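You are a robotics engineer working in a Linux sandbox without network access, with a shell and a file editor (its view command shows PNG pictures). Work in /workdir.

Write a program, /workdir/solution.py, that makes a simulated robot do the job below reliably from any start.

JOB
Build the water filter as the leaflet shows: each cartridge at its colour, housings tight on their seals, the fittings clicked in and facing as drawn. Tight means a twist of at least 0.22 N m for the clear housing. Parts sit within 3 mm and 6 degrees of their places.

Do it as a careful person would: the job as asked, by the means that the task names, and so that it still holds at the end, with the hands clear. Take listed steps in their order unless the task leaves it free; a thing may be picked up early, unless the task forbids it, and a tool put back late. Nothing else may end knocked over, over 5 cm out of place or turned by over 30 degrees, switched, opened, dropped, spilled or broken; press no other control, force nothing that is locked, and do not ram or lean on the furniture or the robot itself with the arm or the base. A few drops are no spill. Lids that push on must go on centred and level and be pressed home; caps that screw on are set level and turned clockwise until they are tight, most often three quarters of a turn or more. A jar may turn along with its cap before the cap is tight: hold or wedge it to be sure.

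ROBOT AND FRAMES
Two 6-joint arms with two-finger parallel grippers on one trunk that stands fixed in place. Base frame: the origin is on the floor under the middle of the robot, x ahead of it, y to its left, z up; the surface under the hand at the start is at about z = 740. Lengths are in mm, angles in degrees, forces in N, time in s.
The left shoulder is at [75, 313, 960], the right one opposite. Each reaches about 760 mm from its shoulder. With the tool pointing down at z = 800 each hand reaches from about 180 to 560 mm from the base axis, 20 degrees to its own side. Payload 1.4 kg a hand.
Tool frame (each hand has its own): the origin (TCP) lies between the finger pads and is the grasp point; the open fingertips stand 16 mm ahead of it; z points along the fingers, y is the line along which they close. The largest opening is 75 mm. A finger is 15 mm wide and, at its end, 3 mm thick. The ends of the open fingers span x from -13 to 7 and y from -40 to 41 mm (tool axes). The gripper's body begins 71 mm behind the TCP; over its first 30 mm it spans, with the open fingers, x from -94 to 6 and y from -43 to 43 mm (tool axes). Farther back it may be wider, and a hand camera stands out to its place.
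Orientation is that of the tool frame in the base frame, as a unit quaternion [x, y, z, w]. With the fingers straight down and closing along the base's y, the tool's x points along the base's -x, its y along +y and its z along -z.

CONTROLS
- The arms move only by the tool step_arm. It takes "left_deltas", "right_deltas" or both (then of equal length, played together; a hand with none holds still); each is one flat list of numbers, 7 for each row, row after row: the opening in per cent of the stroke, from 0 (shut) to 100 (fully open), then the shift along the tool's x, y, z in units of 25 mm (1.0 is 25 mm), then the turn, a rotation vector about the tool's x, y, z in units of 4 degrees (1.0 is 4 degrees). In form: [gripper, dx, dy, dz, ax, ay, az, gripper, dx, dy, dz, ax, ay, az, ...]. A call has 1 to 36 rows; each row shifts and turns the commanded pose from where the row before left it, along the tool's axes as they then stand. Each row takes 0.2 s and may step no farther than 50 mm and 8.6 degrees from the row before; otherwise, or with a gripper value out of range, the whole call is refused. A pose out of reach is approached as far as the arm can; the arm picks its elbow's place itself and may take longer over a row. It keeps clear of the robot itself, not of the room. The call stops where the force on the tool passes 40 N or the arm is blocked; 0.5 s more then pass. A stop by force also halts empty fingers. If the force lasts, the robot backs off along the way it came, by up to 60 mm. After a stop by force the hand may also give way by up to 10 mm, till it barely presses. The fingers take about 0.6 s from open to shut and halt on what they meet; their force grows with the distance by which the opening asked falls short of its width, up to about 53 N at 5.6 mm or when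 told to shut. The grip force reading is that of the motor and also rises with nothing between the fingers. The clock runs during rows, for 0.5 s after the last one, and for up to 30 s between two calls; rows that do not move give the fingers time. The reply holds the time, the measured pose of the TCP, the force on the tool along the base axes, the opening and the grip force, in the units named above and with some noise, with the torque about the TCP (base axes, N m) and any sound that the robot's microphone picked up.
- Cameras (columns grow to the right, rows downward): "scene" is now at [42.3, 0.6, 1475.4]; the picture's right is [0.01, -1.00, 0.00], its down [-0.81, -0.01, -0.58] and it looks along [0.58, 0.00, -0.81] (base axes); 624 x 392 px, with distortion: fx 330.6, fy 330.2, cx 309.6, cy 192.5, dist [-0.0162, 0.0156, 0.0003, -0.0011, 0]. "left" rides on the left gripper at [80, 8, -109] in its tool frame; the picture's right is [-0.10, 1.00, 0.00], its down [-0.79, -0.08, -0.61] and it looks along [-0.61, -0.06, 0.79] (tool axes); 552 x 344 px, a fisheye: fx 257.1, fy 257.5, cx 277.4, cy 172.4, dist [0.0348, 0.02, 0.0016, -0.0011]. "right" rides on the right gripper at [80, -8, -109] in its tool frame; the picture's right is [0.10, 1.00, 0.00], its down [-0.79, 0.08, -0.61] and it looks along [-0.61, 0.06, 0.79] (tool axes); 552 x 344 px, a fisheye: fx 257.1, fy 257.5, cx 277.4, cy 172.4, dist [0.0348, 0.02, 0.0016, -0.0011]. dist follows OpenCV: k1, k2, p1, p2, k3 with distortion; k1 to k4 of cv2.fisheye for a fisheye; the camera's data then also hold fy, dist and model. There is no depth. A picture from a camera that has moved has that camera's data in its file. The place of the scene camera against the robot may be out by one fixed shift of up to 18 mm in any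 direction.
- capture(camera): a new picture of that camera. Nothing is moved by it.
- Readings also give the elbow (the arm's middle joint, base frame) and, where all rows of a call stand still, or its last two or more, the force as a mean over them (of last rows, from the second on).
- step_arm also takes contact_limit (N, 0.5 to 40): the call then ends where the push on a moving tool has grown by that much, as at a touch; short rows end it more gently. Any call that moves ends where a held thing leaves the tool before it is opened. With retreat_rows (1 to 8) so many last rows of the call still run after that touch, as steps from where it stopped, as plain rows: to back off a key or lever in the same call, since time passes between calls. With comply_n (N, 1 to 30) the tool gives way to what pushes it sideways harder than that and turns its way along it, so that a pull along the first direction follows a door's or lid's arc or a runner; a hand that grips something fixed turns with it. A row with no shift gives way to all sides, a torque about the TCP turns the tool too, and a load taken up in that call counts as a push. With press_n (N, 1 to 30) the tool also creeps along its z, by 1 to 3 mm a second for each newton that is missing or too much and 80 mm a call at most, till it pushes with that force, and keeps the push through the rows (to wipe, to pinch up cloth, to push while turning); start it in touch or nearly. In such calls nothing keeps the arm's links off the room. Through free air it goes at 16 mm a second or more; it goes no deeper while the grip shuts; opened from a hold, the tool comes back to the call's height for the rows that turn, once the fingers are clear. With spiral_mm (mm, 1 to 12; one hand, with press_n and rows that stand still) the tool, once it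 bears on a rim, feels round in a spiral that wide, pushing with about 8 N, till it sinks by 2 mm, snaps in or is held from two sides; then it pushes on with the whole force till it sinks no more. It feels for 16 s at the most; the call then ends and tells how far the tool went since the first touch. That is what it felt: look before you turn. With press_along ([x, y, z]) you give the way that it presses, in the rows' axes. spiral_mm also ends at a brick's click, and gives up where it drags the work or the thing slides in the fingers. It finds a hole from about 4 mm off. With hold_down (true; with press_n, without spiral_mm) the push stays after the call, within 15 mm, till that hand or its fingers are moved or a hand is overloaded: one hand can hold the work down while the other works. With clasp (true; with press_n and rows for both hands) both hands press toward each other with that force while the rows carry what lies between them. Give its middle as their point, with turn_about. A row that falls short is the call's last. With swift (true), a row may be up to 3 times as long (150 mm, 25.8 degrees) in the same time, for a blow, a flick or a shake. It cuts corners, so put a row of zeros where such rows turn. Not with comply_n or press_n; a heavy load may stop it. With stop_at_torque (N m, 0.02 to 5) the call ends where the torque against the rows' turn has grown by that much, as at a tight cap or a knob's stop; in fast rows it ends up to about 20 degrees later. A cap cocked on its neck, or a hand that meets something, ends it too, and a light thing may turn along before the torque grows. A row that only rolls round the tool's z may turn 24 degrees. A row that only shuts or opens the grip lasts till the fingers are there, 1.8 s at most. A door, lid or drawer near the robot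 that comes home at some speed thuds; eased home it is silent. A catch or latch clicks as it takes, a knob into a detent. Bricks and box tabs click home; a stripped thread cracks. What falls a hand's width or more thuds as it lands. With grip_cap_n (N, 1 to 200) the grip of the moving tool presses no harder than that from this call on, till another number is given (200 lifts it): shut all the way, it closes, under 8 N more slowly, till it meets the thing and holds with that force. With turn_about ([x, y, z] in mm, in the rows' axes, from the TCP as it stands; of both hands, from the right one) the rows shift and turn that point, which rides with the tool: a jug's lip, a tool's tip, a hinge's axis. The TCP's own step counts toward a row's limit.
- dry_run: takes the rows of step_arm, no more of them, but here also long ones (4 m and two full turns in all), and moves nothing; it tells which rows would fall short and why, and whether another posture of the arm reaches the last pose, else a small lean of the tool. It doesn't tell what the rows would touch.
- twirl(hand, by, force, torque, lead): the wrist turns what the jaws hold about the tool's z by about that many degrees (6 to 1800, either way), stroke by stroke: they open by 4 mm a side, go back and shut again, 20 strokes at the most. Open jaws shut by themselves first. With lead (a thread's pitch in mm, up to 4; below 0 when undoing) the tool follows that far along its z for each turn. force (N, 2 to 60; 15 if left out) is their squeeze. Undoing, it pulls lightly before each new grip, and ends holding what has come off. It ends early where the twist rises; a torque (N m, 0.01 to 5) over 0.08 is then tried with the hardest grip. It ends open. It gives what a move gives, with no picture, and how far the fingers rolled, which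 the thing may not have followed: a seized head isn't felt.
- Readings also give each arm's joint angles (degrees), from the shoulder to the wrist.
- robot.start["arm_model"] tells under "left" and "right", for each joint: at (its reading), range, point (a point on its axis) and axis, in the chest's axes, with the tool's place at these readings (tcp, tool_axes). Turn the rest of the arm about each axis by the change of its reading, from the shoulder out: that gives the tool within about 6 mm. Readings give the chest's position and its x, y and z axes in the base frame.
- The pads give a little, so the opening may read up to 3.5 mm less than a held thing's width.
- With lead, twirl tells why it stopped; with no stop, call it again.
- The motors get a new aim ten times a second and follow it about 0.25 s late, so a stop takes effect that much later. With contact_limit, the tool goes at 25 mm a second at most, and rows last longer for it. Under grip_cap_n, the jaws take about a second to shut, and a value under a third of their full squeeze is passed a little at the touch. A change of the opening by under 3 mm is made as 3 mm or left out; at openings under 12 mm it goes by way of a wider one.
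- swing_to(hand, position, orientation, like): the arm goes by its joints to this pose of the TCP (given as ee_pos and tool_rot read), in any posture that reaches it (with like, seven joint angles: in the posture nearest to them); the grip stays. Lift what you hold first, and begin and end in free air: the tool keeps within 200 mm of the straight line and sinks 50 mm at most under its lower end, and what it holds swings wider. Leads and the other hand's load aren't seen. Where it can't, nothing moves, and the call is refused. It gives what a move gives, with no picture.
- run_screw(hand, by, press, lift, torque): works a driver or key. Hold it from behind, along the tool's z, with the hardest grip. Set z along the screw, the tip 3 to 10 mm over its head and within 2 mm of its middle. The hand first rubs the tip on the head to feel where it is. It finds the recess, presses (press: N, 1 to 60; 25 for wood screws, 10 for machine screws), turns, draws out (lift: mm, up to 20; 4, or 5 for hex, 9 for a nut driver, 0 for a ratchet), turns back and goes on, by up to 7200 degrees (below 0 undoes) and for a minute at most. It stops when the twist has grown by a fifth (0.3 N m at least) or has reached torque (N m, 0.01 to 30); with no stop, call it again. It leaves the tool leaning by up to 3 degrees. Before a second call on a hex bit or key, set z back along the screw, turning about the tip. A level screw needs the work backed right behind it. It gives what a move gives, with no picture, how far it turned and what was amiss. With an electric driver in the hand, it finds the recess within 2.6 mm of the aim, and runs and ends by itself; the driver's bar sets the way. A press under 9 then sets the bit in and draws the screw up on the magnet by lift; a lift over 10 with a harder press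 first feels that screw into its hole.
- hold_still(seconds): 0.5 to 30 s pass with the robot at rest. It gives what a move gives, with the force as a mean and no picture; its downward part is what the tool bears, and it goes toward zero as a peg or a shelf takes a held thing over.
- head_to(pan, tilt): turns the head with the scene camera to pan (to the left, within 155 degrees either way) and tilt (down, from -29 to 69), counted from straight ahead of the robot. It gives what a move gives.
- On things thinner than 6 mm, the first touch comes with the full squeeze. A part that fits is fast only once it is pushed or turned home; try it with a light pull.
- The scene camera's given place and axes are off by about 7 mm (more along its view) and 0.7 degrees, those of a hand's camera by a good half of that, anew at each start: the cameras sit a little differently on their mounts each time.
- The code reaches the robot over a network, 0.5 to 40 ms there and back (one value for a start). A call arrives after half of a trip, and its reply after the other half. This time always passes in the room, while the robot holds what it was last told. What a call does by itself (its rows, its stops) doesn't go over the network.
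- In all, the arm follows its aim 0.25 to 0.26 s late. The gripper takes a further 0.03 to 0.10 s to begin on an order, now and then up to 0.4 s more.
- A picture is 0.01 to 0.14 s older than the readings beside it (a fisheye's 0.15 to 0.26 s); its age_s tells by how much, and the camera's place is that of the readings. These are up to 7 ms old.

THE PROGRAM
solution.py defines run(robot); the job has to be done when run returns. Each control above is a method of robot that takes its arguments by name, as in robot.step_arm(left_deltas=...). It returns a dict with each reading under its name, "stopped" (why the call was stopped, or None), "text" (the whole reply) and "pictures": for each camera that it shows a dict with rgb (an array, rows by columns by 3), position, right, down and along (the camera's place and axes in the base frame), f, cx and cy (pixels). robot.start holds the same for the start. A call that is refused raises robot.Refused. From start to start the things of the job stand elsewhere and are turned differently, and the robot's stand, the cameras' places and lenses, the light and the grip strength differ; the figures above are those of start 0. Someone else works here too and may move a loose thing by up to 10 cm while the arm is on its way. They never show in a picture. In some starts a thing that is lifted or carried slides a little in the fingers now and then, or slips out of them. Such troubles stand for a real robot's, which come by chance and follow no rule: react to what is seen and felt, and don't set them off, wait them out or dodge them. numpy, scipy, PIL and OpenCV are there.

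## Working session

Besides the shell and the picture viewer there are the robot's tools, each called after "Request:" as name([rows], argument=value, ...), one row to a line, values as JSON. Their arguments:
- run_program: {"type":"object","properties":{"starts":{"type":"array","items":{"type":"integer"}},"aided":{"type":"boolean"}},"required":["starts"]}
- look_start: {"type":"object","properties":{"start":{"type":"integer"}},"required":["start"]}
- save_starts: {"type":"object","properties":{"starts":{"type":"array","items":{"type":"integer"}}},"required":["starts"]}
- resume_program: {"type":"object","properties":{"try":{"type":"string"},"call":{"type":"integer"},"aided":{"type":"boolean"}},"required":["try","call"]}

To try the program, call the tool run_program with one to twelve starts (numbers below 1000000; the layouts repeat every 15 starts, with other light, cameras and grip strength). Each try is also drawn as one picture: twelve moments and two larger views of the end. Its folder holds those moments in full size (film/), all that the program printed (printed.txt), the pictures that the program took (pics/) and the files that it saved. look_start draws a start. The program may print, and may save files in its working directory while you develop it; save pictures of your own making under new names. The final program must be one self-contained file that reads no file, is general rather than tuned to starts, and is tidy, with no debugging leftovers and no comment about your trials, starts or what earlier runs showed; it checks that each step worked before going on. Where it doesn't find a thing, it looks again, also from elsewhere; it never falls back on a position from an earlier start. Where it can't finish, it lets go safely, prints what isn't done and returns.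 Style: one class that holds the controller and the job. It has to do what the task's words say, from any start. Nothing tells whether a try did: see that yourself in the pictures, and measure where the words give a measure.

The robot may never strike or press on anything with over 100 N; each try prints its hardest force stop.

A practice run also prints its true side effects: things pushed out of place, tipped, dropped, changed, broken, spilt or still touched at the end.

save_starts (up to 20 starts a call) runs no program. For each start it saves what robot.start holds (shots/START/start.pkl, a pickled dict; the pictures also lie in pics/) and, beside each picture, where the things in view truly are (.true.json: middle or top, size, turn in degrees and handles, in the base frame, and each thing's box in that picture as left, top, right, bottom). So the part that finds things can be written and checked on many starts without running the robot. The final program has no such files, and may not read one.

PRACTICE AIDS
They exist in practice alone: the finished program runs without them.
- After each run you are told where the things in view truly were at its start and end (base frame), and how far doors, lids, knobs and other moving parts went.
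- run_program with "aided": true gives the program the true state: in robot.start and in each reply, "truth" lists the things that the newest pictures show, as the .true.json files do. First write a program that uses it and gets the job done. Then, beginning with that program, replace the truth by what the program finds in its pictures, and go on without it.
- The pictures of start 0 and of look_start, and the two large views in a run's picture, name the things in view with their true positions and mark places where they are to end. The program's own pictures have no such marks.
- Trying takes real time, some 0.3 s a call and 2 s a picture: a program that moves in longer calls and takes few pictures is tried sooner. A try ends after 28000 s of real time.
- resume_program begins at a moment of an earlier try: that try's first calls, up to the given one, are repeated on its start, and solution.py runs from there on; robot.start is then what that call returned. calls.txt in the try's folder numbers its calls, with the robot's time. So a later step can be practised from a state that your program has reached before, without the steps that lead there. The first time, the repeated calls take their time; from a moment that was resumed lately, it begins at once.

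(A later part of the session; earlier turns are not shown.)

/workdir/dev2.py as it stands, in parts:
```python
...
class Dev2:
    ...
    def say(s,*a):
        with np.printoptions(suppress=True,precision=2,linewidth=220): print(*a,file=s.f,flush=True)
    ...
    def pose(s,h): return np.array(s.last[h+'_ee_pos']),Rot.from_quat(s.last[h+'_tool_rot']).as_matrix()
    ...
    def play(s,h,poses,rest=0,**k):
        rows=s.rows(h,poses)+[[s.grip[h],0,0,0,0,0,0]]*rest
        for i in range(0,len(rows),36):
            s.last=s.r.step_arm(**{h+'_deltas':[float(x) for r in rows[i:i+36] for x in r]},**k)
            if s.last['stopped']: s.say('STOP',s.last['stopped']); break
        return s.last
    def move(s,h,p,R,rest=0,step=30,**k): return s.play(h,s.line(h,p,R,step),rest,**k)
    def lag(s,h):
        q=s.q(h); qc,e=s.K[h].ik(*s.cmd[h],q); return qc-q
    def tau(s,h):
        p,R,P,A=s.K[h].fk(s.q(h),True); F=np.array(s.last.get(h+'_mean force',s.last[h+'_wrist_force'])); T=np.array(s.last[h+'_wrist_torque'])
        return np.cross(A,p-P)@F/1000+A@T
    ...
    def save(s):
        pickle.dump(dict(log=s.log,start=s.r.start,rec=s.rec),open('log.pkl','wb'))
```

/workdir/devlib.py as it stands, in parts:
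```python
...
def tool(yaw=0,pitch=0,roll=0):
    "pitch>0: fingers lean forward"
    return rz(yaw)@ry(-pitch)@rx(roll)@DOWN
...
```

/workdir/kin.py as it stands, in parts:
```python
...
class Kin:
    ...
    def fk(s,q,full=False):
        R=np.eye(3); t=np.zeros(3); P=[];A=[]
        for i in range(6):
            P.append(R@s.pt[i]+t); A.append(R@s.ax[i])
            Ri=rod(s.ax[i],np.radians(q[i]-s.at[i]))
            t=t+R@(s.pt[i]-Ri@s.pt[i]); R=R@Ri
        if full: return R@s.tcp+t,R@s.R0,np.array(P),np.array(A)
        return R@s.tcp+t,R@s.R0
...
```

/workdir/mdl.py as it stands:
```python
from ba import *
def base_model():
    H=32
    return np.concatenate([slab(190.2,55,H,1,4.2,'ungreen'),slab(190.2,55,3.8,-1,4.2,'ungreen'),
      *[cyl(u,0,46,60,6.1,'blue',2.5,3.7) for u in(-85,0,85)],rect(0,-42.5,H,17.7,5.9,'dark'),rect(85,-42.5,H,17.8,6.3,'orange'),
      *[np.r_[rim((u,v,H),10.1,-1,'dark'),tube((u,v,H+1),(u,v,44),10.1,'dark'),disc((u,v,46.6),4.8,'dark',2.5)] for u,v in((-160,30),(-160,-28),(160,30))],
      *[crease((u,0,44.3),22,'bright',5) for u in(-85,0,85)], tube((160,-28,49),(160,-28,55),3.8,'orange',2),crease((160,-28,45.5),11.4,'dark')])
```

```bash
cd /workdir; cat t5.py t7.py; cat solution.py; cat mont.py
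```

```text
from mdl import *
from kin import *
np.set_printoptions(suppress=True,linewidth=200,precision=2)
F=pickle.load(open('tmp/fit2.pkl','rb'))
def grav(K,q):
    p,R,P,A=K.fk(q,True); g=np.array([0,0,-9.81])
    ms=[(1.3,(P[1]+P[2])/2,2),(1.0,(P[2]+P[3])/2,3),(.4,(P[3]+P[4])/2,4),(.4,P[5],5),(.7,p+R@[-35,0,-85],6)]
    return np.array([sum(np.dot(np.cross((c-P[j])/1000,m*g),A[j]) for m,c,n in ms if j<n) for j in range(6)])
for s in (0,3,4):
  st=pickle.load(open(f'runs/005_start{s}/log.pkl','rb'))['start']
  b=[t for t in st['truth'] if t['name']=='filter base'][0]; c0=np.array([*b['centre'][:2],740]); R0=rz(b['yaw'])
  for h in('left','right'):
    K=Kin(st,h); V=[v for k,v in F.items() if k[:2]==(s,h)]
    Q=np.array([np.array(v['e']['state'][h+'_joint angles'])[J] for v in V]); G=np.array([grav(K,q) for q in Q])
    dirs=np.sign(np.diff(Q,axis=0,prepend=Q[:1]))
    def res(x,mode,raw=False):
        out=[]
        for v,q,g,dr in zip(V,Q,G,dirs):
            if v['n']<200: continue
            dq=x[:6].copy()
            if 'g' in mode: dq+=x[12:18]*g
            if 'b' in mode: dq+=x[18:24]*dr
            p,R=K.fk(q); p2,R2=K.fk(q+dq); c,C=campose(v['e']['pic'])
            cl,Cl=R.T@(c-p)+x[6:9],Rot.from_rotvec(np.radians(x[9:12])).as_matrix()@R.T@C
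            c2,C2=p2+R2@cl,R2@Cl
            Rm,tm=C2.T@R0,C2.T@(c0-c2)
            D=Rm@v['R'].T; e=np.r_[tm-D@v['t'],np.degrees(Rot.from_matrix(D).as_rotvec())]
            if raw: out.append(e)
            else:
                Cv=np.linalg.inv(v['H']/0.5**2)+np.diag([.3]*3+[.1]*3)**2
                out+=list(np.linalg.cholesky(np.linalg.inv(Cv)).T@e)
        if raw: return np.array(out)
        return np.r_[out,x[:6]/3,x[6:9]/4,x[9:12]/.5,x[12:18]/1,x[18:24]/1]
    for mode in ('','g','gb'):
        r=least_squares(res,np.zeros(24),args=(mode,),loss='soft_l1'); e=res(r.x,mode,True)
        print(s,h,mode.ljust(2),'rms',e.std(0),'off',r.x[:6],'cam',r.x[6:12],('g',r.x[12:18]) if 'g' in mode else '',r.x[18:] if 'b' in mode else '')
print(G.mean(0),G.std(0))
from mdl import *
np.set_printoptions(suppress=True,linewidth=200,precision=2)
names='xa za ya xb zb yb xt1 zt1 xt2 yt2 zt2 xk yk zk xs ys zs'.split()
def fingers(g,w):
    xa,za,ya,xb,zb,yb,xt1,zt1,xt2,yt2,zt2,xk,yk,zk,xs,ys,zs=g
    out=[]
    for sg in (1,-1):
        V=np.array([[xa,ya,za],[xb,yb,zb],[xt1,0,zt1],[xt2,yt2,zt2],[xk,yk,zk],[xs,ys,zs]])*[1,sg,1]+[0,sg*w/2,0]
        for (a,b),n in zip(zip(V[:-1],V[1:]),(16,3,1,10,14)):
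            out.append(table(a+np.outer((np.arange(n)+.7)/(n+.4),b-a),(b-a)*-sg*SG,UP,0,-2,'dark',False))
    return np.concatenate(out)
SG=1
g=np.array([-44,-27,0,-4.5,16,0,5,16,7,2,15,7,7,-12,7,23,-50.])
def nominal(p,st,h):
    R=Rot.from_quat(st[h+'_tool_rot']).as_matrix(); c,C=campose(p); return R.T@(c-st[h+'_ee_pos']),R.T@C
cams=[]
for run in ('007_start0','007_start3','008_start5'):
    L=pickle.load(open(f'runs/{run}/log.pkl','rb'))['log']
    for h in('left','right'):
        E=[e for e in L if e['cam']==h and e['tag'][0]=='g']
        cams.append(dict(h=h,views=[(prep(e['pic']),e['state'][h+'_width']) for e in E],nom=[nominal(e['pic'],e['state'],h) for e in E]))
for s in range(30):
    if s in(0,3,5): continue
    st=pickle.load(open(f'shots/{s}/start.pkl','rb'))
    for h in('left','right'): cams.append(dict(h=h,views=[(prep(st['pictures'][h]),75.)],nom=[nominal(st['pictures'][h],st,h)]))
NOM={}
for h in('left','right'):
    n=[x for c in cams if c['h']==h for x in c['nom']]; NOM[h]=(np.mean([x[0] for x in n],0),Rot.from_matrix([x[1] for x in n]).mean().as_matrix()); print(h,NOM[h][0],np.std([x[0] for x in n],0)); print(np.array2string(NOM[h][1].T,precision=4))
def pose(c,x=None):
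    x=c['x'] if x is None else x
    cl,Cl=NOM[c['h']]; C=Rot.from_rotvec(np.radians(x[3:])).as_matrix()@Cl; return C.T,-C.T@(cl+x[:3])
c=cams[0]; c['x']=np.zeros(6); p=c['views'][0][0]; M=fingers(g,75); X,n,ok=outline(p,M,*pose(c))
if n[0]@pose(c)[0][:,1]>0: SG=-1
print('SG',SG)
for c in cams:
    p,w=c['views'][0]; M=fingers(g,w); best=None
    for dx in np.arange(-9,10,3.):
      for dy in np.arange(-9,10,3.):
        x=np.array([dx*.8,dy,dx*.6,0,0,0]); m=measure(p,M,*pose(c,x),4); sc=np.sum(m[4]*np.exp(-.5*(m[3]/2)**2))
        if best is None or sc>best[0]: best=(sc,x)
    c['x']=best[1]
PR=np.diag(1/np.array([3,3,3,.35,.35,.35])**2)*.25
for it,reach in enumerate((6,5,4,4,3,3,2,2,2,2,2,2,2,2)):
    S=np.zeros((len(g),)*2); b=np.zeros(len(g)); keep=[]; rms=[]
    for c in cams:
        A=[];B=[];O=[];Wt=[]
        for p,w in c['views']:
            M=fingers(g,w); R,t=pose(c); idx,uv,m,off,wt,X=measure(p,M,R,t,reach)
            f=lambda M2,R2,t2:np.sum((proj_cam(p,M2[idx,:3]@R2.T+t2)-uv)*m,1)/1e-3
            A.append(np.stack([f(M,*pose(c,c['x']+1e-3*e)) for e in np.eye(6)],1)); B.append(np.stack([f(fingers(g+1e-3*e,w),R,t) for e in np.eye(len(g))],1)); O.append(off); Wt.append(wt/(1+(off/(.45*reach))**2)**2)
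        A,B,O,Wt=map(np.concatenate,(A,B,O,Wt)); Hi=np.linalg.inv(A.T@(A*Wt[:,None])+PR); AB=A.T@(B*Wt[:,None]); a=A.T@(Wt*O)-PR@c['x']
        S+=B.T@(B*Wt[:,None])-AB.T@Hi@AB; b+=B.T@(Wt*O)-AB.T@Hi@a; keep.append((Hi,AB,a)); c['q']=(np.sqrt(np.sum(Wt*O*O)/Wt.sum()),Wt.mean())
    damp=np.eye(len(g))*.3; damp[1,1]=damp[16,16]=1e4
    dg=np.linalg.solve(S+damp,b) if it>1 else np.zeros(len(g)); g+=dg
    for c,(Hi,AB,a) in zip(cams,keep): c['x']=c['x']+Hi@(a-AB@dg)
print(dict(zip(names,g.round(2).tolist()))); X=np.array([c['x'] for c in cams]); print(X[:6]); print(X.mean(0),X.std(0)); print(np.array([c['q'] for c in cams])[:12].T, np.linalg.norm(X[:,:3],axis=1))
cv2.imwrite('tmp/a.png',np.hstack([draw(c['views'][0][0],fingers(g,75),*pose(c),gain=2,sc=4)[200:900,500:1700] for c in cams[:1]]))
import sys; sys.path.insert(0,'/workdir')
from dev2 import *
def run(robot):
    d=Dev2(robot); rng=np.random.default_rng(0)
    T={t['name']:t for t in robot.start['truth']}
    try:
        for h,sg in (('left',1),('right',-1)):
            d.move(h,[330,sg*300,990],tool(0,15))
            d.move(h,[480,sg*300,990],tool(-sg*10,65),1)
            for g in (100,66,33,0,100):
                d.grip[h]=g; d.play(h,[],3); d.snap(h,f'g{g}')
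            d.move(h,[330,sg*300,990],tool(0,15))
        # side view of the left gripper
        d.move('left',[400,170,1000],tool(0,30),1)
        d.move('right',[390,-150,1000],tool(40,30),0)
        d.move('right',[400,20,1075],tool(80,50),1)
        d.snap('right','side'); d.grip['left']=0; d.play('left',[],3); d.snap('right','side')
        d.move('left',[400,170,1000],tool(60,30),1); d.snap('right','side')
        d.grip['left']=100; d.play('left',[],3); d.snap('right','side')
        d.move('right',[390,-150,1000],tool(40,30),0)
        d.move('right',[260,-460,980],tool(0,0))
        d.move('left',[330,300,990],tool(0,15))
        for h,sg,name,views in (('left',1,'cartridge board',[(60,-70,90,0,10),(-40,-70,90,10,10),(40,-90,70,-20,25),(90,-60,120,-30,15),(50,0,110,0,15),(-50,0,110,0,15),(-50,10,100,-35,25),(55,20,110,20,25),(60,-10,110,-30,25),(0,40,160,0,25),(80,60,160,-20,30),(-80,60,160,0,30),(0,-40,200,-10,10),(120,-20,170,-25,15)]),
                                ('right',-1,'housing board',[(0,-20,220,0,15),(-100,0,220,25,20),(-100,60,200,30,25),(0,60,200,0,25),(80,60,200,-5,25),(80,-40,200,0,10),(70,-40,100,0,10),(70,-50,80,-20,20),(60,-60,80,20,25),(70,-60,200,0,20),(-20,-130,200,0,10),(-20,-120,130,0,30),(-40,-130,100,20,30),(-40,-130,200,20,20),(-130,-60,200,30,20)])):
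            b=T[name]; c=np.array([*b['centre'][:2],740]); Rb=rz(b['yaw'])
            for u,v,z,yaw,pitch in views:
                d.move(h,c+Rb@[u,v,z],tool(yaw,pitch),1); d.snap(h,h[0])
            d.move(h,[330,sg*300,990],tool(0,15))
            for p,yaw,pitch in (([400,sg*120,900],-20,20),([470,sg*100,860],-10,20),([480,0,870],-30,35),([440,sg*60,930],-10,25)):
                d.move(h,p,tool(sg*yaw,pitch),1); d.snap(h,'base')
            d.move(h,[330,sg*300,990],tool(0,15))
            d.move(h,[260,sg*460,980],tool(0,0))
        d.snap('scene','scene')
    finally: d.save()
import sys,cv2,numpy as np
# mont.py out cols scale flip files...
out,cols,sc,flip=sys.argv[1],int(sys.argv[2]),float(sys.argv[3]),int(sys.argv[4])
ims=[]
for f in sys.argv[5:]:
    im=cv2.imread(f)
    if flip: im=im[::-1,::-1]
    im=cv2.resize(im,None,fx=sc,fy=sc,interpolation=cv2.INTER_CUBIC if sc>1 else cv2.INTER_AREA).copy()
    cv2.putText(im,f.split('/')[-1][:-4],(4,14),0,0.45,(0,255,255),1)
    ims.append(im)
h=max(i.shape[0] for i in ims);w=max(i.shape[1] for i in ims)
rows=(len(ims)+cols-1)//cols
W=np.zeros((h*rows,w*cols,3),np.uint8)
for k,im in enumerate(ims): W[k//cols*h:k//cols*h+im.shape[0],k%cols*w:k%cols*w+im.shape[1]]=im
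cv2.imwrite(out,W)
```

```bash
cd /workdir; ls runs/008_start5 | head -80; ls tmp; cat shots/5/pics/000_scene.true.json | python3 -c "
import json,sys
d=json.load(sys.stdin)
for t in (d if isinstance(d,list) else d.get('things',d)): print(t)"
```

```text
calls.txt
film
film.png
log.pkl
out.txt
pics
printed.txt
solution.py
x000_g100.png
x001_g66.png
x002_g33.png
x003_g0.png
x004_g100.png
x005_g100.png
x006_g66.png
x007_g33.png
x008_g0.png
x009_g100.png
x010_side.png
x011_side.png
x012_side.png
x013_side.png
x014_l.png
x015_l.png
x016_l.png
x017_l.png
x018_l.png
x019_l.png
x020_l.png
x021_l.png
x022_l.png
x023_l.png
x024_l.png
x025_l.png
x026_l.png
x027_l.png
x028_base.png
x029_base.png
x030_base.png
x031_base.png
x032_r.png
x033_r.png
x034_r.png
x035_r.png
x036_r.png
x037_r.png
x038_r.png
x039_r.png
x040_r.png
x041_r.png
x042_r.png
x043_r.png
x044_r.png
x045_r.png
x046_r.png
x047_base.png
x048_base.png
x049_base.png
x050_base.png
x051_scene.png
a.png
b.png
c.png
fit.pkl
fit2.pkl
leaf0.png
m0.png
m12.png
m6.png
{'name': 'filter base', 'centre': [526.0, 1.0, 770.0], 'size': [380.0, 110.0, 60.0], 'yaw': -88.0, 'tilt': 0, 'foot_top_z': [740.0, 800.0], 'box': [240, 188, 376, 227]}
{'name': 'red seal', 'centre': [365.0, 425.0, 762.0], 'size': [56.0, 56.0, 4.0], 'yaw': -93.0, 'tilt': 0, 'foot_top_z': [760.0, 764.0], 'box': [132, 249, 155, 270]}
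{'name': 'sediment cartridge', 'centre': [544.0, 332.0, 802.0], 'size': [38.0, 36.0, 100.0], 'yaw': -93.0, 'tilt': 0, 'foot_top_z': [752.0, 852.0], 'box': [178, 178, 203, 208]}
{'name': 'red seal', 'centre': [361.0, 341.0, 762.0], 'size': [56.0, 56.0, 4.0], 'yaw': -93.0, 'tilt': 0, 'foot_top_z': [760.0, 764.0], 'box': [165, 250, 187, 271]}
{'name': 'carbon cartridge', 'centre': [541.0, 248.0, 802.0], 'size': [38.0, 36.0, 100.0], 'yaw': -93.0, 'tilt': 0, 'foot_top_z': [752.0, 852.0], 'box': [208, 178, 231, 209]}
{'name': 'red seal', 'centre': [357.0, 257.0, 762.0], 'size': [56.0, 56.0, 4.0], 'yaw': -93.0, 'tilt': 0, 'foot_top_z': [760.0, 764.0], 'box': [197, 251, 220, 272]}
{'name': 'mineral cartridge', 'centre': [548.0, 416.0, 802.0], 'size': [38.0, 36.0, 100.0], 'yaw': -93.0, 'tilt': 0, 'foot_top_z': [752.0, 852.0], 'box': [146, 177, 175, 207]}
{'name': 'clear housing', 'centre': [530.0, -250.0, 819.0], 'size': [55.0, 55.0, 134.0], 'yaw': -92.0, 'tilt': 0, 'foot_top_z': [752.0, 886.0], 'box': [382, 173, 412, 214]}
{'name': 'clear housing', 'centre': [527.0, -334.0, 819.0], 'size': [55.0, 55.0, 134.0], 'yaw': -92.0, 'tilt': 0, 'foot_top_z': [752.0, 886.0], 'box': [410, 174, 444, 215]}
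{'name': 'clear housing', 'centre': [524.0, -418.0, 819.0], 'size': [55.0, 55.0, 134.0], 'yaw': -92.0, 'tilt': 0, 'foot_top_z': [752.0, 886.0], 'box': [439, 174, 475, 215]}
{'name': 'inlet elbow', 'centre': [455.0, 395.0, 776.0], 'size': [35.0, 18.0, 44.0], 'yaw': -93.0, 'tilt': 0, 'foot_top_z': [754.0, 798.0], 'box': [154, 219, 170, 230]}
{'name': 'pressure gauge', 'centre': [450.0, 287.0, 787.0], 'size': [40.0, 18.0, 66.0], 'yaw': -93.0, 'tilt': 0, 'foot_top_z': [754.0, 820.0], 'box': [192, 216, 208, 231]}
{'name': 'swan-neck spout', 'centre': [408.0, -298.0, 827.0], 'size': [71.0, 19.0, 148.0], 'yaw': -92.0, 'tilt': 3, 'foot_top_z': [752.0, 902.0], 'box': [406, 213, 448, 243]}
{'name': 'tap wheel', 'centre': [405.0, -399.0, 764.0], 'size': [34.0, 34.0, 25.0], 'yaw': -92.0, 'tilt': 0, 'foot_top_z': [752.0, 777.0], 'box': [451, 235, 465, 248]}
{'name': 'cartridge board', 'centre': [453.0, 337.0, 754.0], 'size': [240.0, 270.0, 28.0], 'yaw': -93.0, 'tilt': 0, 'foot_top_z': [740.0, 768.0], 'box': [126, 191, 239, 281]}
{'name': 'housing board', 'centre': [467.0, -332.0, 754.0], 'size': [240.0, 220.0, 28.0], 'yaw': -92.0, 'tilt': 0, 'foot_top_z': [740.0, 768.0], 'box': [377, 193, 478, 263]}
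```

View /workdir/start0/pics/000_scene.png

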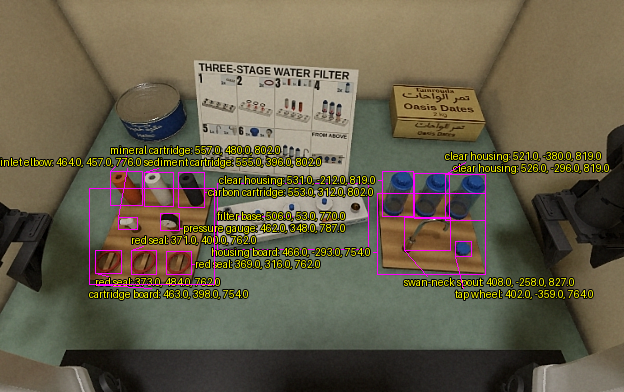

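```bash
cd /workdir/runs/008_start5; python3 ../../mont.py ../../tmp/a.png 3 1 1 x014_l.png x016_l.png x018_l.png x019_l.png x020_l.png x021_l.png x023_l.png x024_l.png x026_l.png; python3 ../../mont.py ../../tmp/b.png 3 1 1 x032_r.png x033_r.png x035_r.png x036_r.png x038_r.png x039_r.png x042_r.png x043_r.png x044_r.png
```

```text
(no output)
```

View /workdir/tmp/a.png

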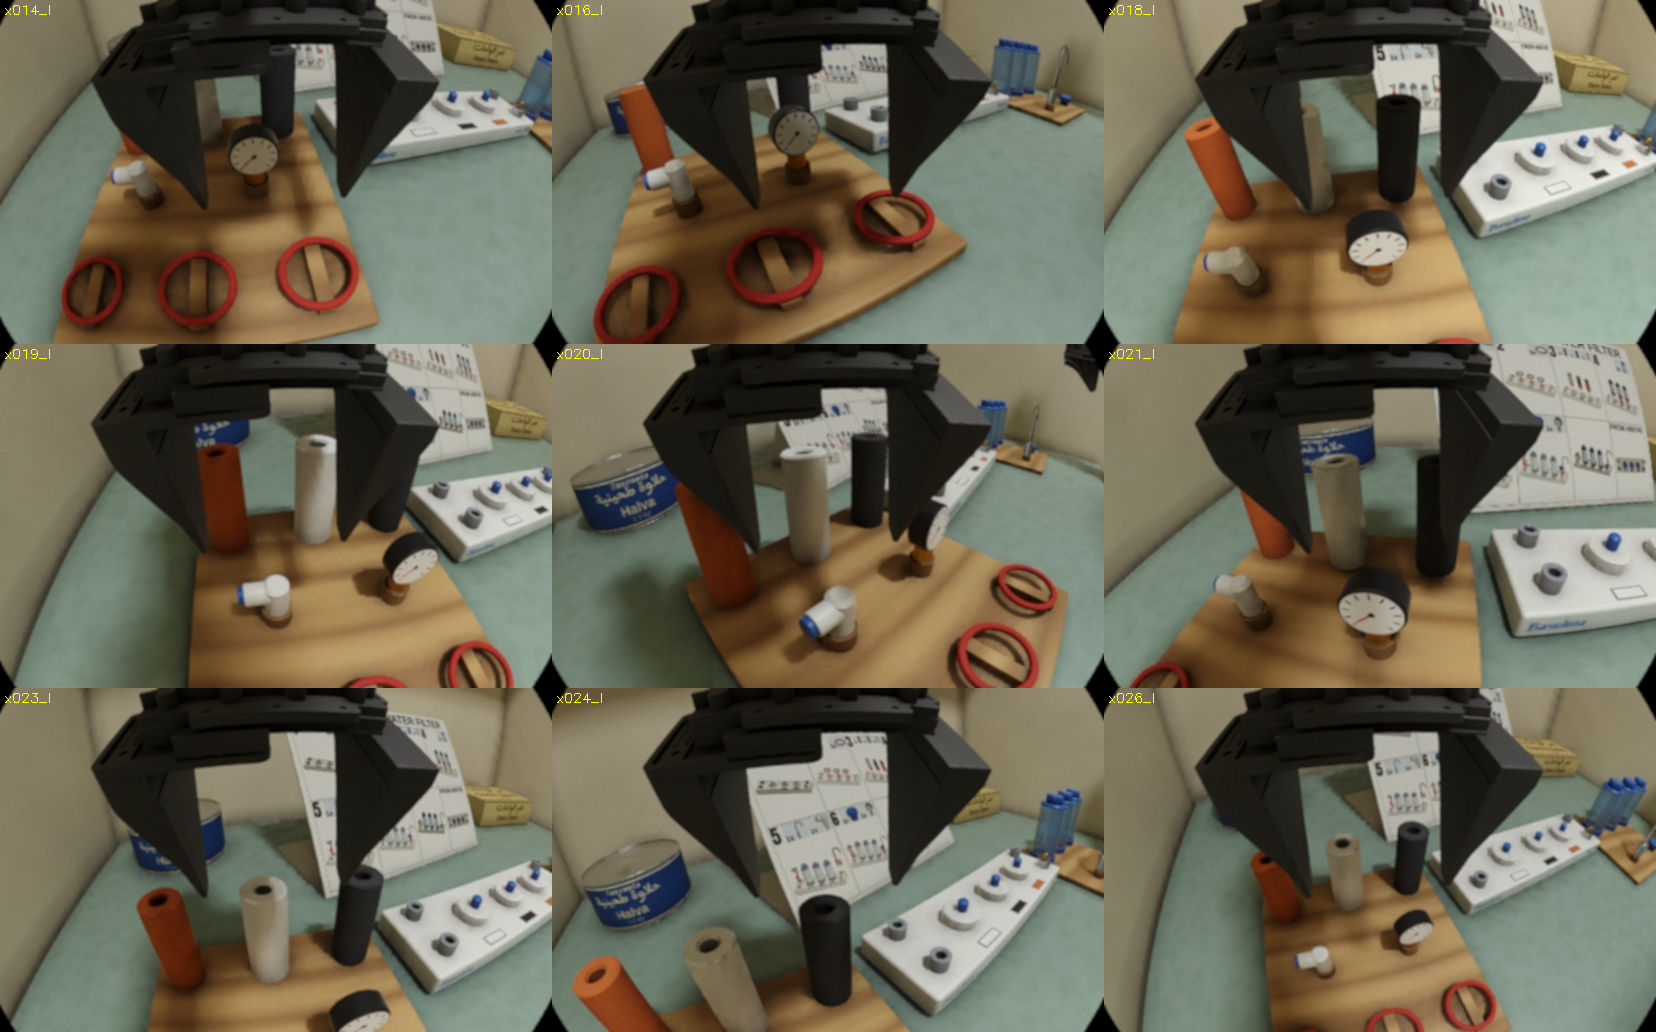

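View /workdir/tmp/b.png

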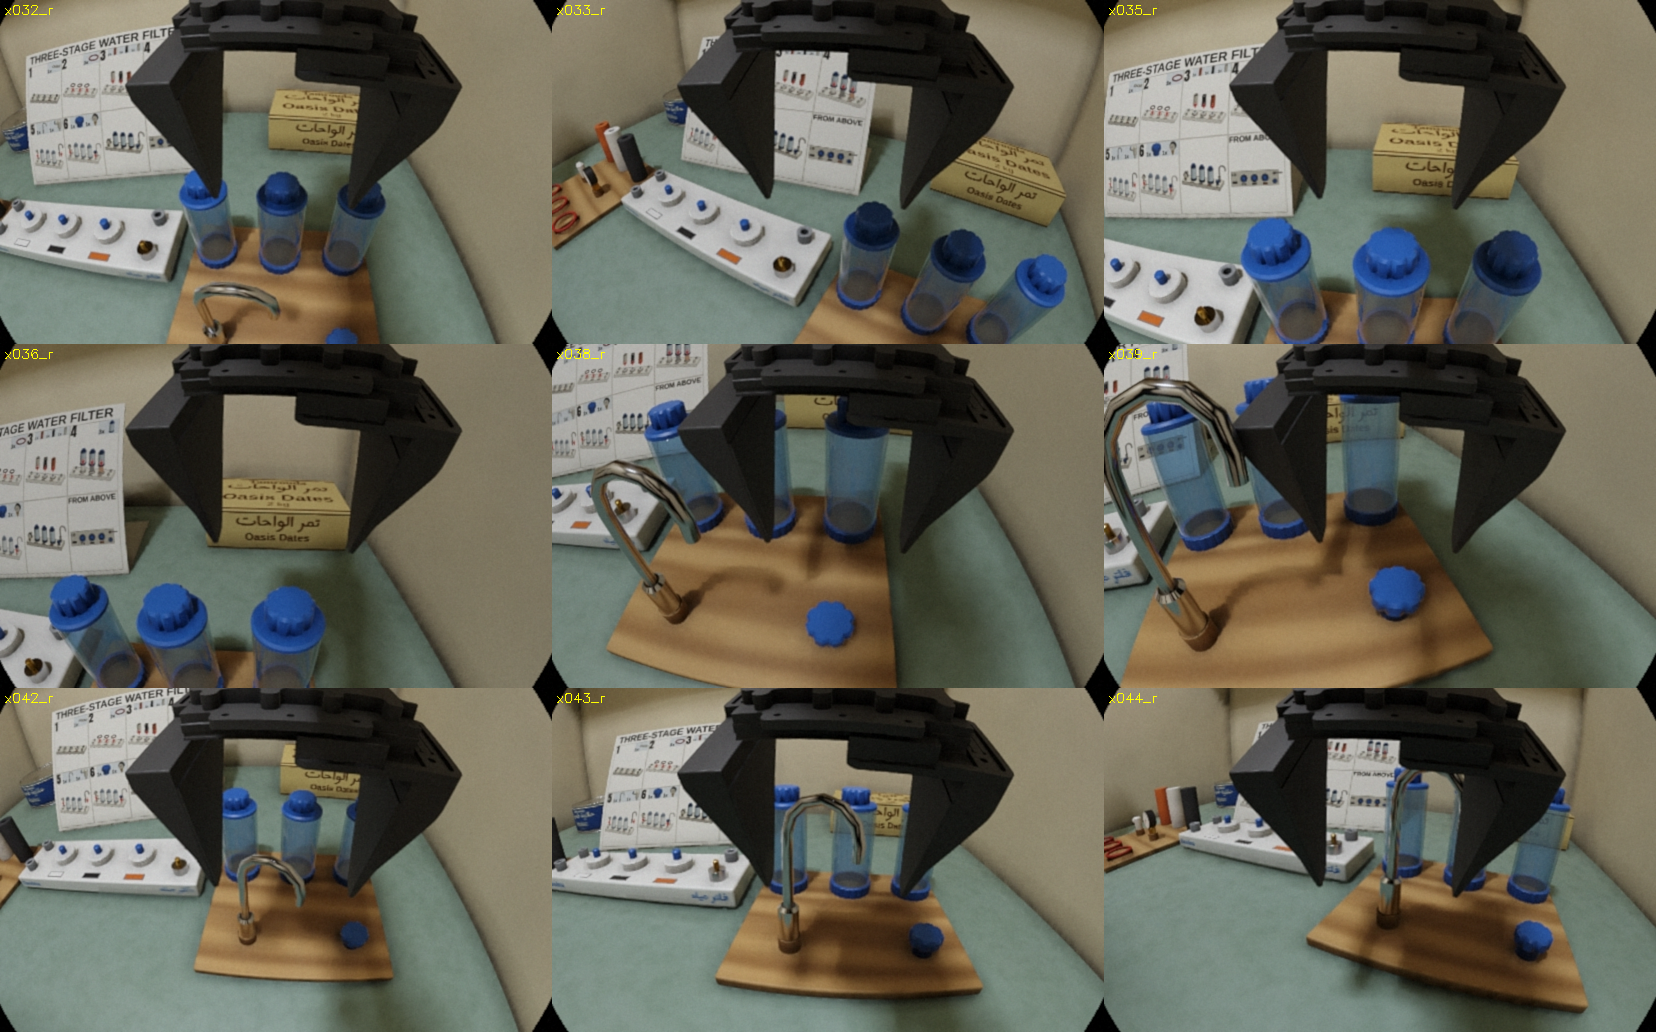

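```bash
cd /workdir; for r in 003_start0 004_start0 006_start0 007_start0; do echo == $r; head -c 1500 runs/$r/out.txt 2>/dev/null; done; cat runs/006_start0/solution.py; cat t6.py; python3 -c "
from kin import *
st=pickle.load(open('shots/5/start.pkl','rb'))
K=Kin(st,'left'); np.set_printoptions(suppress=True,precision=2,linewidth=200)
print(K.rng); 
p,R,P,A=K.fk(np.array([0,35,70,40,90,0.]),True); print(p,R,P,A,sep='\n'); print(st['text'][:1500])"
```

```text
== 003_start0
== 004_start0
== 006_start0
left arrive [ 0.09  0.46 -0.22 -0.76  0.19  0.08] [-0.62  0.32  0.81  0.58  0.19 -0.06]
3 3 0 move [ 1.5  1.5  1.5 -1.5 -1.5 -1.5] lag [ 0.19  0.56  0.88 -0.86 -0.61 -0.42] tau [-0.19 -0.48 -0.39 -0.13  0.08 -0.01]
3 3 0 move [-3. -3. -3.  3.  3.  3.] lag [-0.21 -1.34 -0.52  0.54  0.19  0.28] tau [-0.05  0.17  0.2   0.09  0.02 -0.02]
3 3 0 move [ 0.  0. -0.  0.  0.  0.] lag [-0.21 -1.34 -0.52  0.54  0.19  0.28] tau [ 0.09  0.34  0.22  0.02 -0.05  0.02]
3 3 0 move [ 3.  3.  3. -3. -3. -3.] lag [ 0.29  0.66  0.88 -0.96 -0.51 -0.22] tau [ 0.14 -0.25 -0.24 -0.1  -0.03  0.01]
3 3 3 move [-0.  0. -0.  3.  3.  3.] lag [0.29 0.56 0.18 0.34 0.49 0.48] tau [-0.04 -0.09  0.12  0.13  0.01 -0.02]
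3 3 3 move [-3. -3. -3. -3. -3. -3.] lag [-0.21 -1.24 -0.42 -0.86 -0.41 -0.42] tau [-0.    0.36  0.21  0.05 -0.01  0.03]
3 3 3 move [ 3.  3. -0.  3.  3.  0.] lag [ 0.29  0.86 -0.42  0.74  0.69 -0.22] tau [ 0.11  0.35  0.8   0.56 -0.06  0.02]
3 3 3 move [-3. -3.  3. -3. -3.  3.] lag [-0.21 -1.14  0.38 -0.56 -0.51  0.18] tau [ 0.06 -0.22 -0.78 -0.58  0.01  0.03]
3 1 3 move [ 0.  3. -0.  0.  3.  0.] lag [-0.11  0.86  0.08  0.04  0.39  0.18] tau [ 0.   -0.21  0.15  0.23 -0.03 -0.03]
3 1 3 move [ 3. -3. -3.  3. -3. -3.] lag [ 0.39 -0.94 -1.32  0.64 -0.31 -0.32] tau [ 0.18  0.42  0.1  -0.1  -0.07  0.02]
3 1 3 move [ 0.  0. -0.  0. -0.  3.] lag [ 0.29 -0.94 -0.62  0.44 -0.21  0.58] tau [-0.09  0.47  0.52  0.26  0.06  0.01]
== 007_start0
left arrive [ 0.09  0.46 -0.22 -0.86  0.49  0.07] [-0.61  0.33  0.81  0.59  0.19 -0.06]
3 3 0 move [ 1.5  1.5  1.5 -1.5 -1.5 -1.5] lag [ 0.09  0.66  0.58 -0.56 -0.51 -0.43] tau [-0.2  -0.47 -0.35 -0.1   0.08 -0.02]
3 3 0 move [-3. -3. -3.  3.  3.  3.] lag [-0.21 -1.24 -0.72  0.54  0.19  0.47] tau [-0.06  0.23  0.03 -0.09  0.02 -0.01]
3 3 0 move [ 0.  0. -0.  0.  0.  0.] lag [-0.21 -1.24 -0.72  0.54  0.19  0.47] tau [ 0.07  0.35  0.22  0.02 -0.04  0.01]
3 3 0 move [ 3.  3.  3. -3. -3. -3.] lag [ 0.29  0.66  0.88 -1.16 -0.51 -0.53] tau [ 0.11 -0.24 -0.25 -0.1  -0.02  0.01]
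3 8 3 move [ 0.  0. -0.  3.  3.  3.] lag [0.19 0.56 0.18 0.44 0.29 0.57] tau [-0.06 -0.08  0.16  0.16  0.02 -0.03]
3 8 3 move [-3. -3. -3. -3. -3. -3.] lag [-0.21 -1.04 -0.32 -0.76 -0.51 -0.33] tau [ 0.06  0.43  0.4   0.17 -0.02  0.03]
3 8 3 move [ 3.  3. -0.  3.  3.  0.] lag [ 0.29  0.76 -0.12  0.54  0.49 -0.13] tau [ 0.08  0.19  0.5   0.37 -0.05  0.02]
3 8 3 move [-3. -3.  3. -3. -3.  3.] lag [-0.21 -1.04  0.18 -0.26 -0.61  0.37] tau [ 0.1  -0.15 -0.67 -0.51 -0.    0.03]
3 2 0 move [ 0.  3. -0.  0.  3.  0.] lag [-0.21  0.96 -0.12  0.04  0.19  0.27] tau [ 0.23  0.06  0.72  0.62 -0.13  0.03]
3 2 0 move [ 3. -3. -3.  3. -3. -3.] lag [ 0.09 -1.04 -0.72  0.34 -0.61 -0.33] tau [ 0.16 -0.22 -0.53 -0.41  0.    0.02]
3 2 0 move [-0.  0. -0.  0. -0.  3.] lag [ 0.09 -0.94 -0.42  0.04 -0.41  0.37] tau [ 0.12  0.42  0.47  0.24 -0.05 -0.02]
3 2 0 move [-3.  3.  3. -3.  3. -3.] lag [-0.11  0.96  0.38 -0.26  0.39 -0.13] taimport sys; sys.path.insert(0,'/workdir')
from dev2 import *
def run(robot):
    d=Dev2(robot); rng=np.random.default_rng(0)
    try:
        for h,sg in (('left',1),('right',-1)):
            K=d.K[h]; home=d.cmd[h]
            d.move(h,[330,sg*200,980],tool(-sg*20,15))
            d.move(h,[490,sg*60,900],tool(-sg*25,30),1)
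            d.say(h,'arrive',d.lag(h),d.tau(h))
            q0,_=K.ik(*d.cmd[h],d.q(h))
            for amp,n,rest in ((3,3,0),(3,3,3),(3,1,3),(1.5,3,0),(1.5,1,0),(1.0,1,0)):
                for k in range(2):
                    sgn=rng.choice([-1,1],6)
                    for s2 in (1,-1):
                        qa,_=K.ik(*d.cmd[h],d.q(h)); qb=q0+amp*sgn*s2*.5
                        d.play(h,[K.fk(qa+(qb-qa)*i/n) for i in range(1,n+1)],rest)
                        d.say(amp,n,rest,'move',qb-qa,'lag',d.lag(h),'tau',d.tau(h))
                        d.rec.append((h,qb-qa,d.lag(h),d.tau(h)))
            # fingers at several openings
            d.move(h,[480,sg*60,960],tool(0,70),1)
            for g in (100,75,50,25,0,100):
                d.grip[h]=g; d.play(h,[],3); d.snap(h,f'g{g}'); d.say(g,d.last[h+'_width'],d.last[h+'_finger_force'])
            d.move(h,[330,sg*200,980],tool(-sg*20,15))
            d.move(h,[300,sg*130,800],tool(-sg*20,15),2)
            d.say('over table',d.lag(h),d.pose(h)[0],d.last[h+'_mean force'])
            for lim in (4,):
                d.move(h,[300,sg*130,740],tool(-sg*20,15),step=4,contact_limit=lim)
                d.say(d.last['text'] if h=='left' else ''); 
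                for i in range(3):
                    d.play(h,[],3); d.say(d.pose(h)[0],d.last[h+'_mean force'],d.tau(h))
                d.cmd[h]=d.pose(h)
                d.move(h,[300,sg*130,800],tool(-sg*20,15),2)
                d.say('back',d.lag(h),d.pose(h)[0],d.last[h+'_mean force'],d.tau(h))
            d.move(h,[330,sg*200,980],tool(-sg*20,15))
            d.move(h,[260,sg*460,980],tool(0,0))
    finally: d.save()
from mdl import *
np.set_printoptions(suppress=True,linewidth=200,precision=2)
# finger vertices by hand from the 2x flipped crops of run 007 start 0 (left camera): triangulate across openings
L=pickle.load(open('runs/007_start0/log.pkl','rb'))['log']
def un(o,xy): return np.array([551-((xy[0]-o[0]+.5)/2-.5+70),343-((xy[1]-o[1]+.5)/2-.5)])
p=L[0]['pic']; st=L[0]['state']; R=Rot.from_quat(st['left_tool_rot']).as_matrix(); c,C=campose(p); cl=R.T@(c-st['left_ee_pos']); Cl=R.T@C
print(cl,Cl)
pts={'tip+':(1,[(271,420),(1136,416),(409,891)]),'tip-':(-1,[(541,398),(1281,405),(409,891)]),
 'knee_o+':(1,[(222,362),(1090,355),(379,830)]),'knee_o-':(-1,[(581,345),(1312,348),(434,826)]),
 'sh2+':(1,[(104,265),(979,243),(283,716)]),'sh2-':(-1,[(706,210),(1431,208),(537,688)]),
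 'sh-':(-1,[(720,177),(1443,174),(542,652)]),'in+':(1,[(252,184),(1116,178),None]),'in-':(-1,[(526,170),(1265,170),None]),
 'knee_i+':(1,[(276,385),(1138,380),None]),'knee_i-':(-1,[(530,370),(1271,372),None])}
W=[75,38.1,0];O=[(0,0),(800,0),(0,480)]
for n,(sg,xy) in pts.items():
    f=lambda X:np.concatenate([proj_cam(p,(X+[0,sg*w/2,0]-cl)@Cl)-un(o,q) for w,o,q in zip(W,O,xy) if q])
    r=least_squares(f,[0,0,0.]); print(n,r.x,np.abs(r.fun).max().round(1))
[[-148.  173.]
 [ -88.  118.]
 [   2.  175.]
 [ -88.   88.]
 [   2.  178.]
 [-118.  118.]]
[585.24 300.05 948.56]
[[-0.82 -0.    0.57]
 [-0.    1.    0.  ]
 [-0.57 -0.   -0.82]]
[[  59.9   300.    918.9 ]
 [  79.84  299.98  959.8 ]
 [ 231.3   300.   1176.06]
 [ 483.44  300.   1170.59]
 [ 558.28  300.03 1132.64]
 [ 546.2   300.06 1081.1 ]]
[[ 0.    0.   -1.  ]
 [-0.    1.    0.  ]
 [-0.    1.    0.  ]
 [-0.    1.    0.  ]
 [ 0.82  0.    0.57]
 [-0.57 -0.    0.82]]
clock: 0.0
left_ee_pos: [261.5, 467.9, 969.4]
left_tool_rot: [-0.002, 1.0, 0.004, 0.001]
left_wrist_force: [0.7, -0.2, -0.2]
left_wrist_torque: [0.0, 0.0, 0.02]
left_width: 75.1
left_finger_force: 0.1
left_joint angles: [-34.2, 5.3, 0.0, 101.5, 72.9, 90.3, -34.0]
left_elbow: [97.1, 324.9, 1223.3]
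right_ee_pos: [265.3, -458.6, 1004.2]
right_tool_rot: [0.002, 1.0, -0.009, -0.003]
right_wrist_force: [0.9, 0.1, -0.3]
right_wrist_torque: [-0.04, 0.02, 0.0]
right_width: 75.1
right_finger_force: 0.1
right_joint angles: [-31.9, 5.0, 0.0, 93.9, 80.8, 91.0, -31.8]
right_elbow: [96.9, -323.2, 1223.0]
chest position: [-0.1, -0.0, 959.8]
chest axes: [[1.0, -0.0002, 0.0], [0.0002, 1.0, 0.0], [0.0, 0.0, 1.0]]
head pan, tilt: [-0.7, 53.8]
```

```bash
cd /workdir; cat > solution.py <<'EOF'
import sys; sys.path.insert(0,'/workdir')
from dev2 import *
def run(robot):
    d=Dev2(robot)
    try:
        for h,sg in (('left',1),('right',-1)):
            K=d.K[h]
            d.move(h,[330,sg*200,980],tool(-sg*20,15))
            d.grip[h]=0
            P=np.array([330,sg*80,790.]); R=tool(-sg*30,30)
            d.last=robot.swing_to(hand=h,position=P.tolist(),orientation=Rot.from_matrix(R).as_quat().tolist()); d.cmd[h]=(P,R)
            d.say('swing',d.last['clock'],d.lag(h),d.last['text'][:300] if h=='left' else '')
            d.play(h,[],3); d.say('rest',d.lag(h))
            for dz in (-10,10,-10):
                d.move(h,d.cmd[h][0]+[0,0,dz],R,2); d.say('dz',dz,d.lag(h))
            for z in range(760,690,-6):
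                d.move(h,[330,sg*80,z],R,3,step=3)
                d.say(z,d.pose(h)[0],'lag',d.lag(h),'tau',d.tau(h),'F',np.array(d.last[h+'_mean force']),np.array(d.last[h+'_wrist_torque']))
                d.rec.append((h,d.lag(h),d.tau(h)))
                if d.last['stopped'] or d.last[h+'_mean force'][2]>25: break
            for dy in (5,10,15,-5,-15):
                d.move(h,[330,sg*80+dy,z],R,3,step=3)
                d.say('dy',dy,d.pose(h)[0],'lag',d.lag(h),'tau',d.tau(h),'F',np.array(d.last[h+'_mean force']))
                d.rec.append((h,d.lag(h),d.tau(h)))
            for a in (4,8,-4,-8):
                d.move(h,[330,sg*80,z],R@rz(a),3,step=3)
                d.say('roll',a,d.pose(h)[0],'lag',d.lag(h),'tau',d.tau(h),'F',np.array(d.last[h+'_mean force']))
            d.move(h,[330,sg*80,790],R,2); d.say('up',d.lag(h))
            d.move(h,[330,sg*80,762],R,2); d.say('down',d.lag(h),d.pose(h)[0])
            d.play(h,[],10,press_n=15,press_along=(R.T@[0,0,-1]).tolist())
            d.say('press',d.last['clock'],d.pose(h)[0],'lag',d.lag(h),'tau',d.tau(h),d.last['text'][:900] if h=='left' else '')
            d.play(h,[],3); d.say('after',d.pose(h)[0],'lag',d.lag(h),'F',np.array(d.last[h+'_mean force']))
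            d.move(h,[330,sg*80,820],R,2); d.say('up',d.lag(h),d.pose(h)[0])
            P=np.array([330,sg*200,900.]); R=tool(-sg*20,15)
            d.last=robot.swing_to(hand=h,position=P.tolist(),orientation=Rot.from_matrix(R).as_quat().tolist()); d.cmd[h]=(P,R)
            d.say('swing',d.last['clock'],d.lag(h))
            for dz in (-10,20,-20):
                d.move(h,d.cmd[h][0]+[0,0,dz],R,2); d.say('dz',dz,d.lag(h))
            d.move(h,[260,sg*460,980],tool(0,0))
    finally: d.save()
EOF
```

```text
(no output)
```

Request:
run_program(starts=[5], aided=true)

```text
start 5: the program ran to its end; ended at 94 s after 60 calls; force stops 0; side effects: none; picture: runs/010_start5/film.png
truly, at the start (base frame, mm): filter base middle [526.0, 1.0, 770.0], turned -88.0 degrees; red seal middle [365.0, 425.0, 762.0], turned -93.0 degrees; sediment cartridge middle [544.0, 332.0, 802.0], turned -93.0 degrees; red seal middle [361.0, 341.0, 762.0], turned -93.0 degrees; carbon cartridge middle [541.0, 248.0, 802.0], turned -93.0 degrees; red seal middle [357.0, 257.0, 762.0], turned -93.0 degrees; mineral cartridge middle [548.0, 416.0, 802.0], turned -93.0 degrees; clear housing middle [530.0, -250.0, 819.0], turned -92.0 degrees; clear housing middle [527.0, -334.0, 819.0], turned -92.0 degrees; clear housing middle [524.0, -418.0, 819.0], turned -92.0 degrees; inlet elbow middle [455.0, 395.0, 776.0], turned -93.0 degrees; pressure gauge middle [450.0, 287.0, 787.0], turned -93.0 degrees; swan-neck spout middle [408.0, -298.0, 827.0], turned -92.0 degrees; tap wheel middle [405.0, -399.0, 764.0], turned -92.0 degrees; cartridge board middle [453.0, 337.0, 754.0], turned -93.0 degrees; housing board middle [467.0, -332.0, 754.0], turned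 -92.0 degrees
truly, at the end (base frame, mm): filter base middle [526.0, 1.0, 770.0], turned -88.0 degrees; red seal middle [365.0, 425.0, 762.0], turned -93.0 degrees; sediment cartridge middle [544.0, 332.0, 802.0], turned -93.0 degrees; red seal middle [361.0, 341.0, 762.0], turned -93.0 degrees; carbon cartridge middle [541.0, 248.0, 802.0], turned -93.0 degrees; red seal middle [357.0, 257.0, 762.0], turned -93.0 degrees; mineral cartridge middle [548.0, 416.0, 802.0], turned -93.0 degrees; clear housing middle [530.0, -250.0, 819.0], turned -92.0 degrees; clear housing middle [527.0, -334.0, 819.0], turned -92.0 degrees; clear housing middle [524.0, -418.0, 819.0], turned -92.0 degrees; inlet elbow middle [455.0, 395.0, 776.0], turned -93.0 degrees; pressure gauge middle [450.0, 287.0, 787.0], turned -93.0 degrees; swan-neck spout middle [408.0, -298.0, 827.0], turned -92.0 degrees; tap wheel middle [405.0, -399.0, 764.0], turned -92.0 degrees; cartridge board middle [453.0, 337.0, 754.0], turned -93.0 degrees; housing board middle [467.0, -332.0, 754.0], turned -92.0 degrees
```

```bash
cd /workdir; cat runs/009_start5/out.txt
```

```text
cat: runs/009_start5/out.txt: No such file or directory
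```

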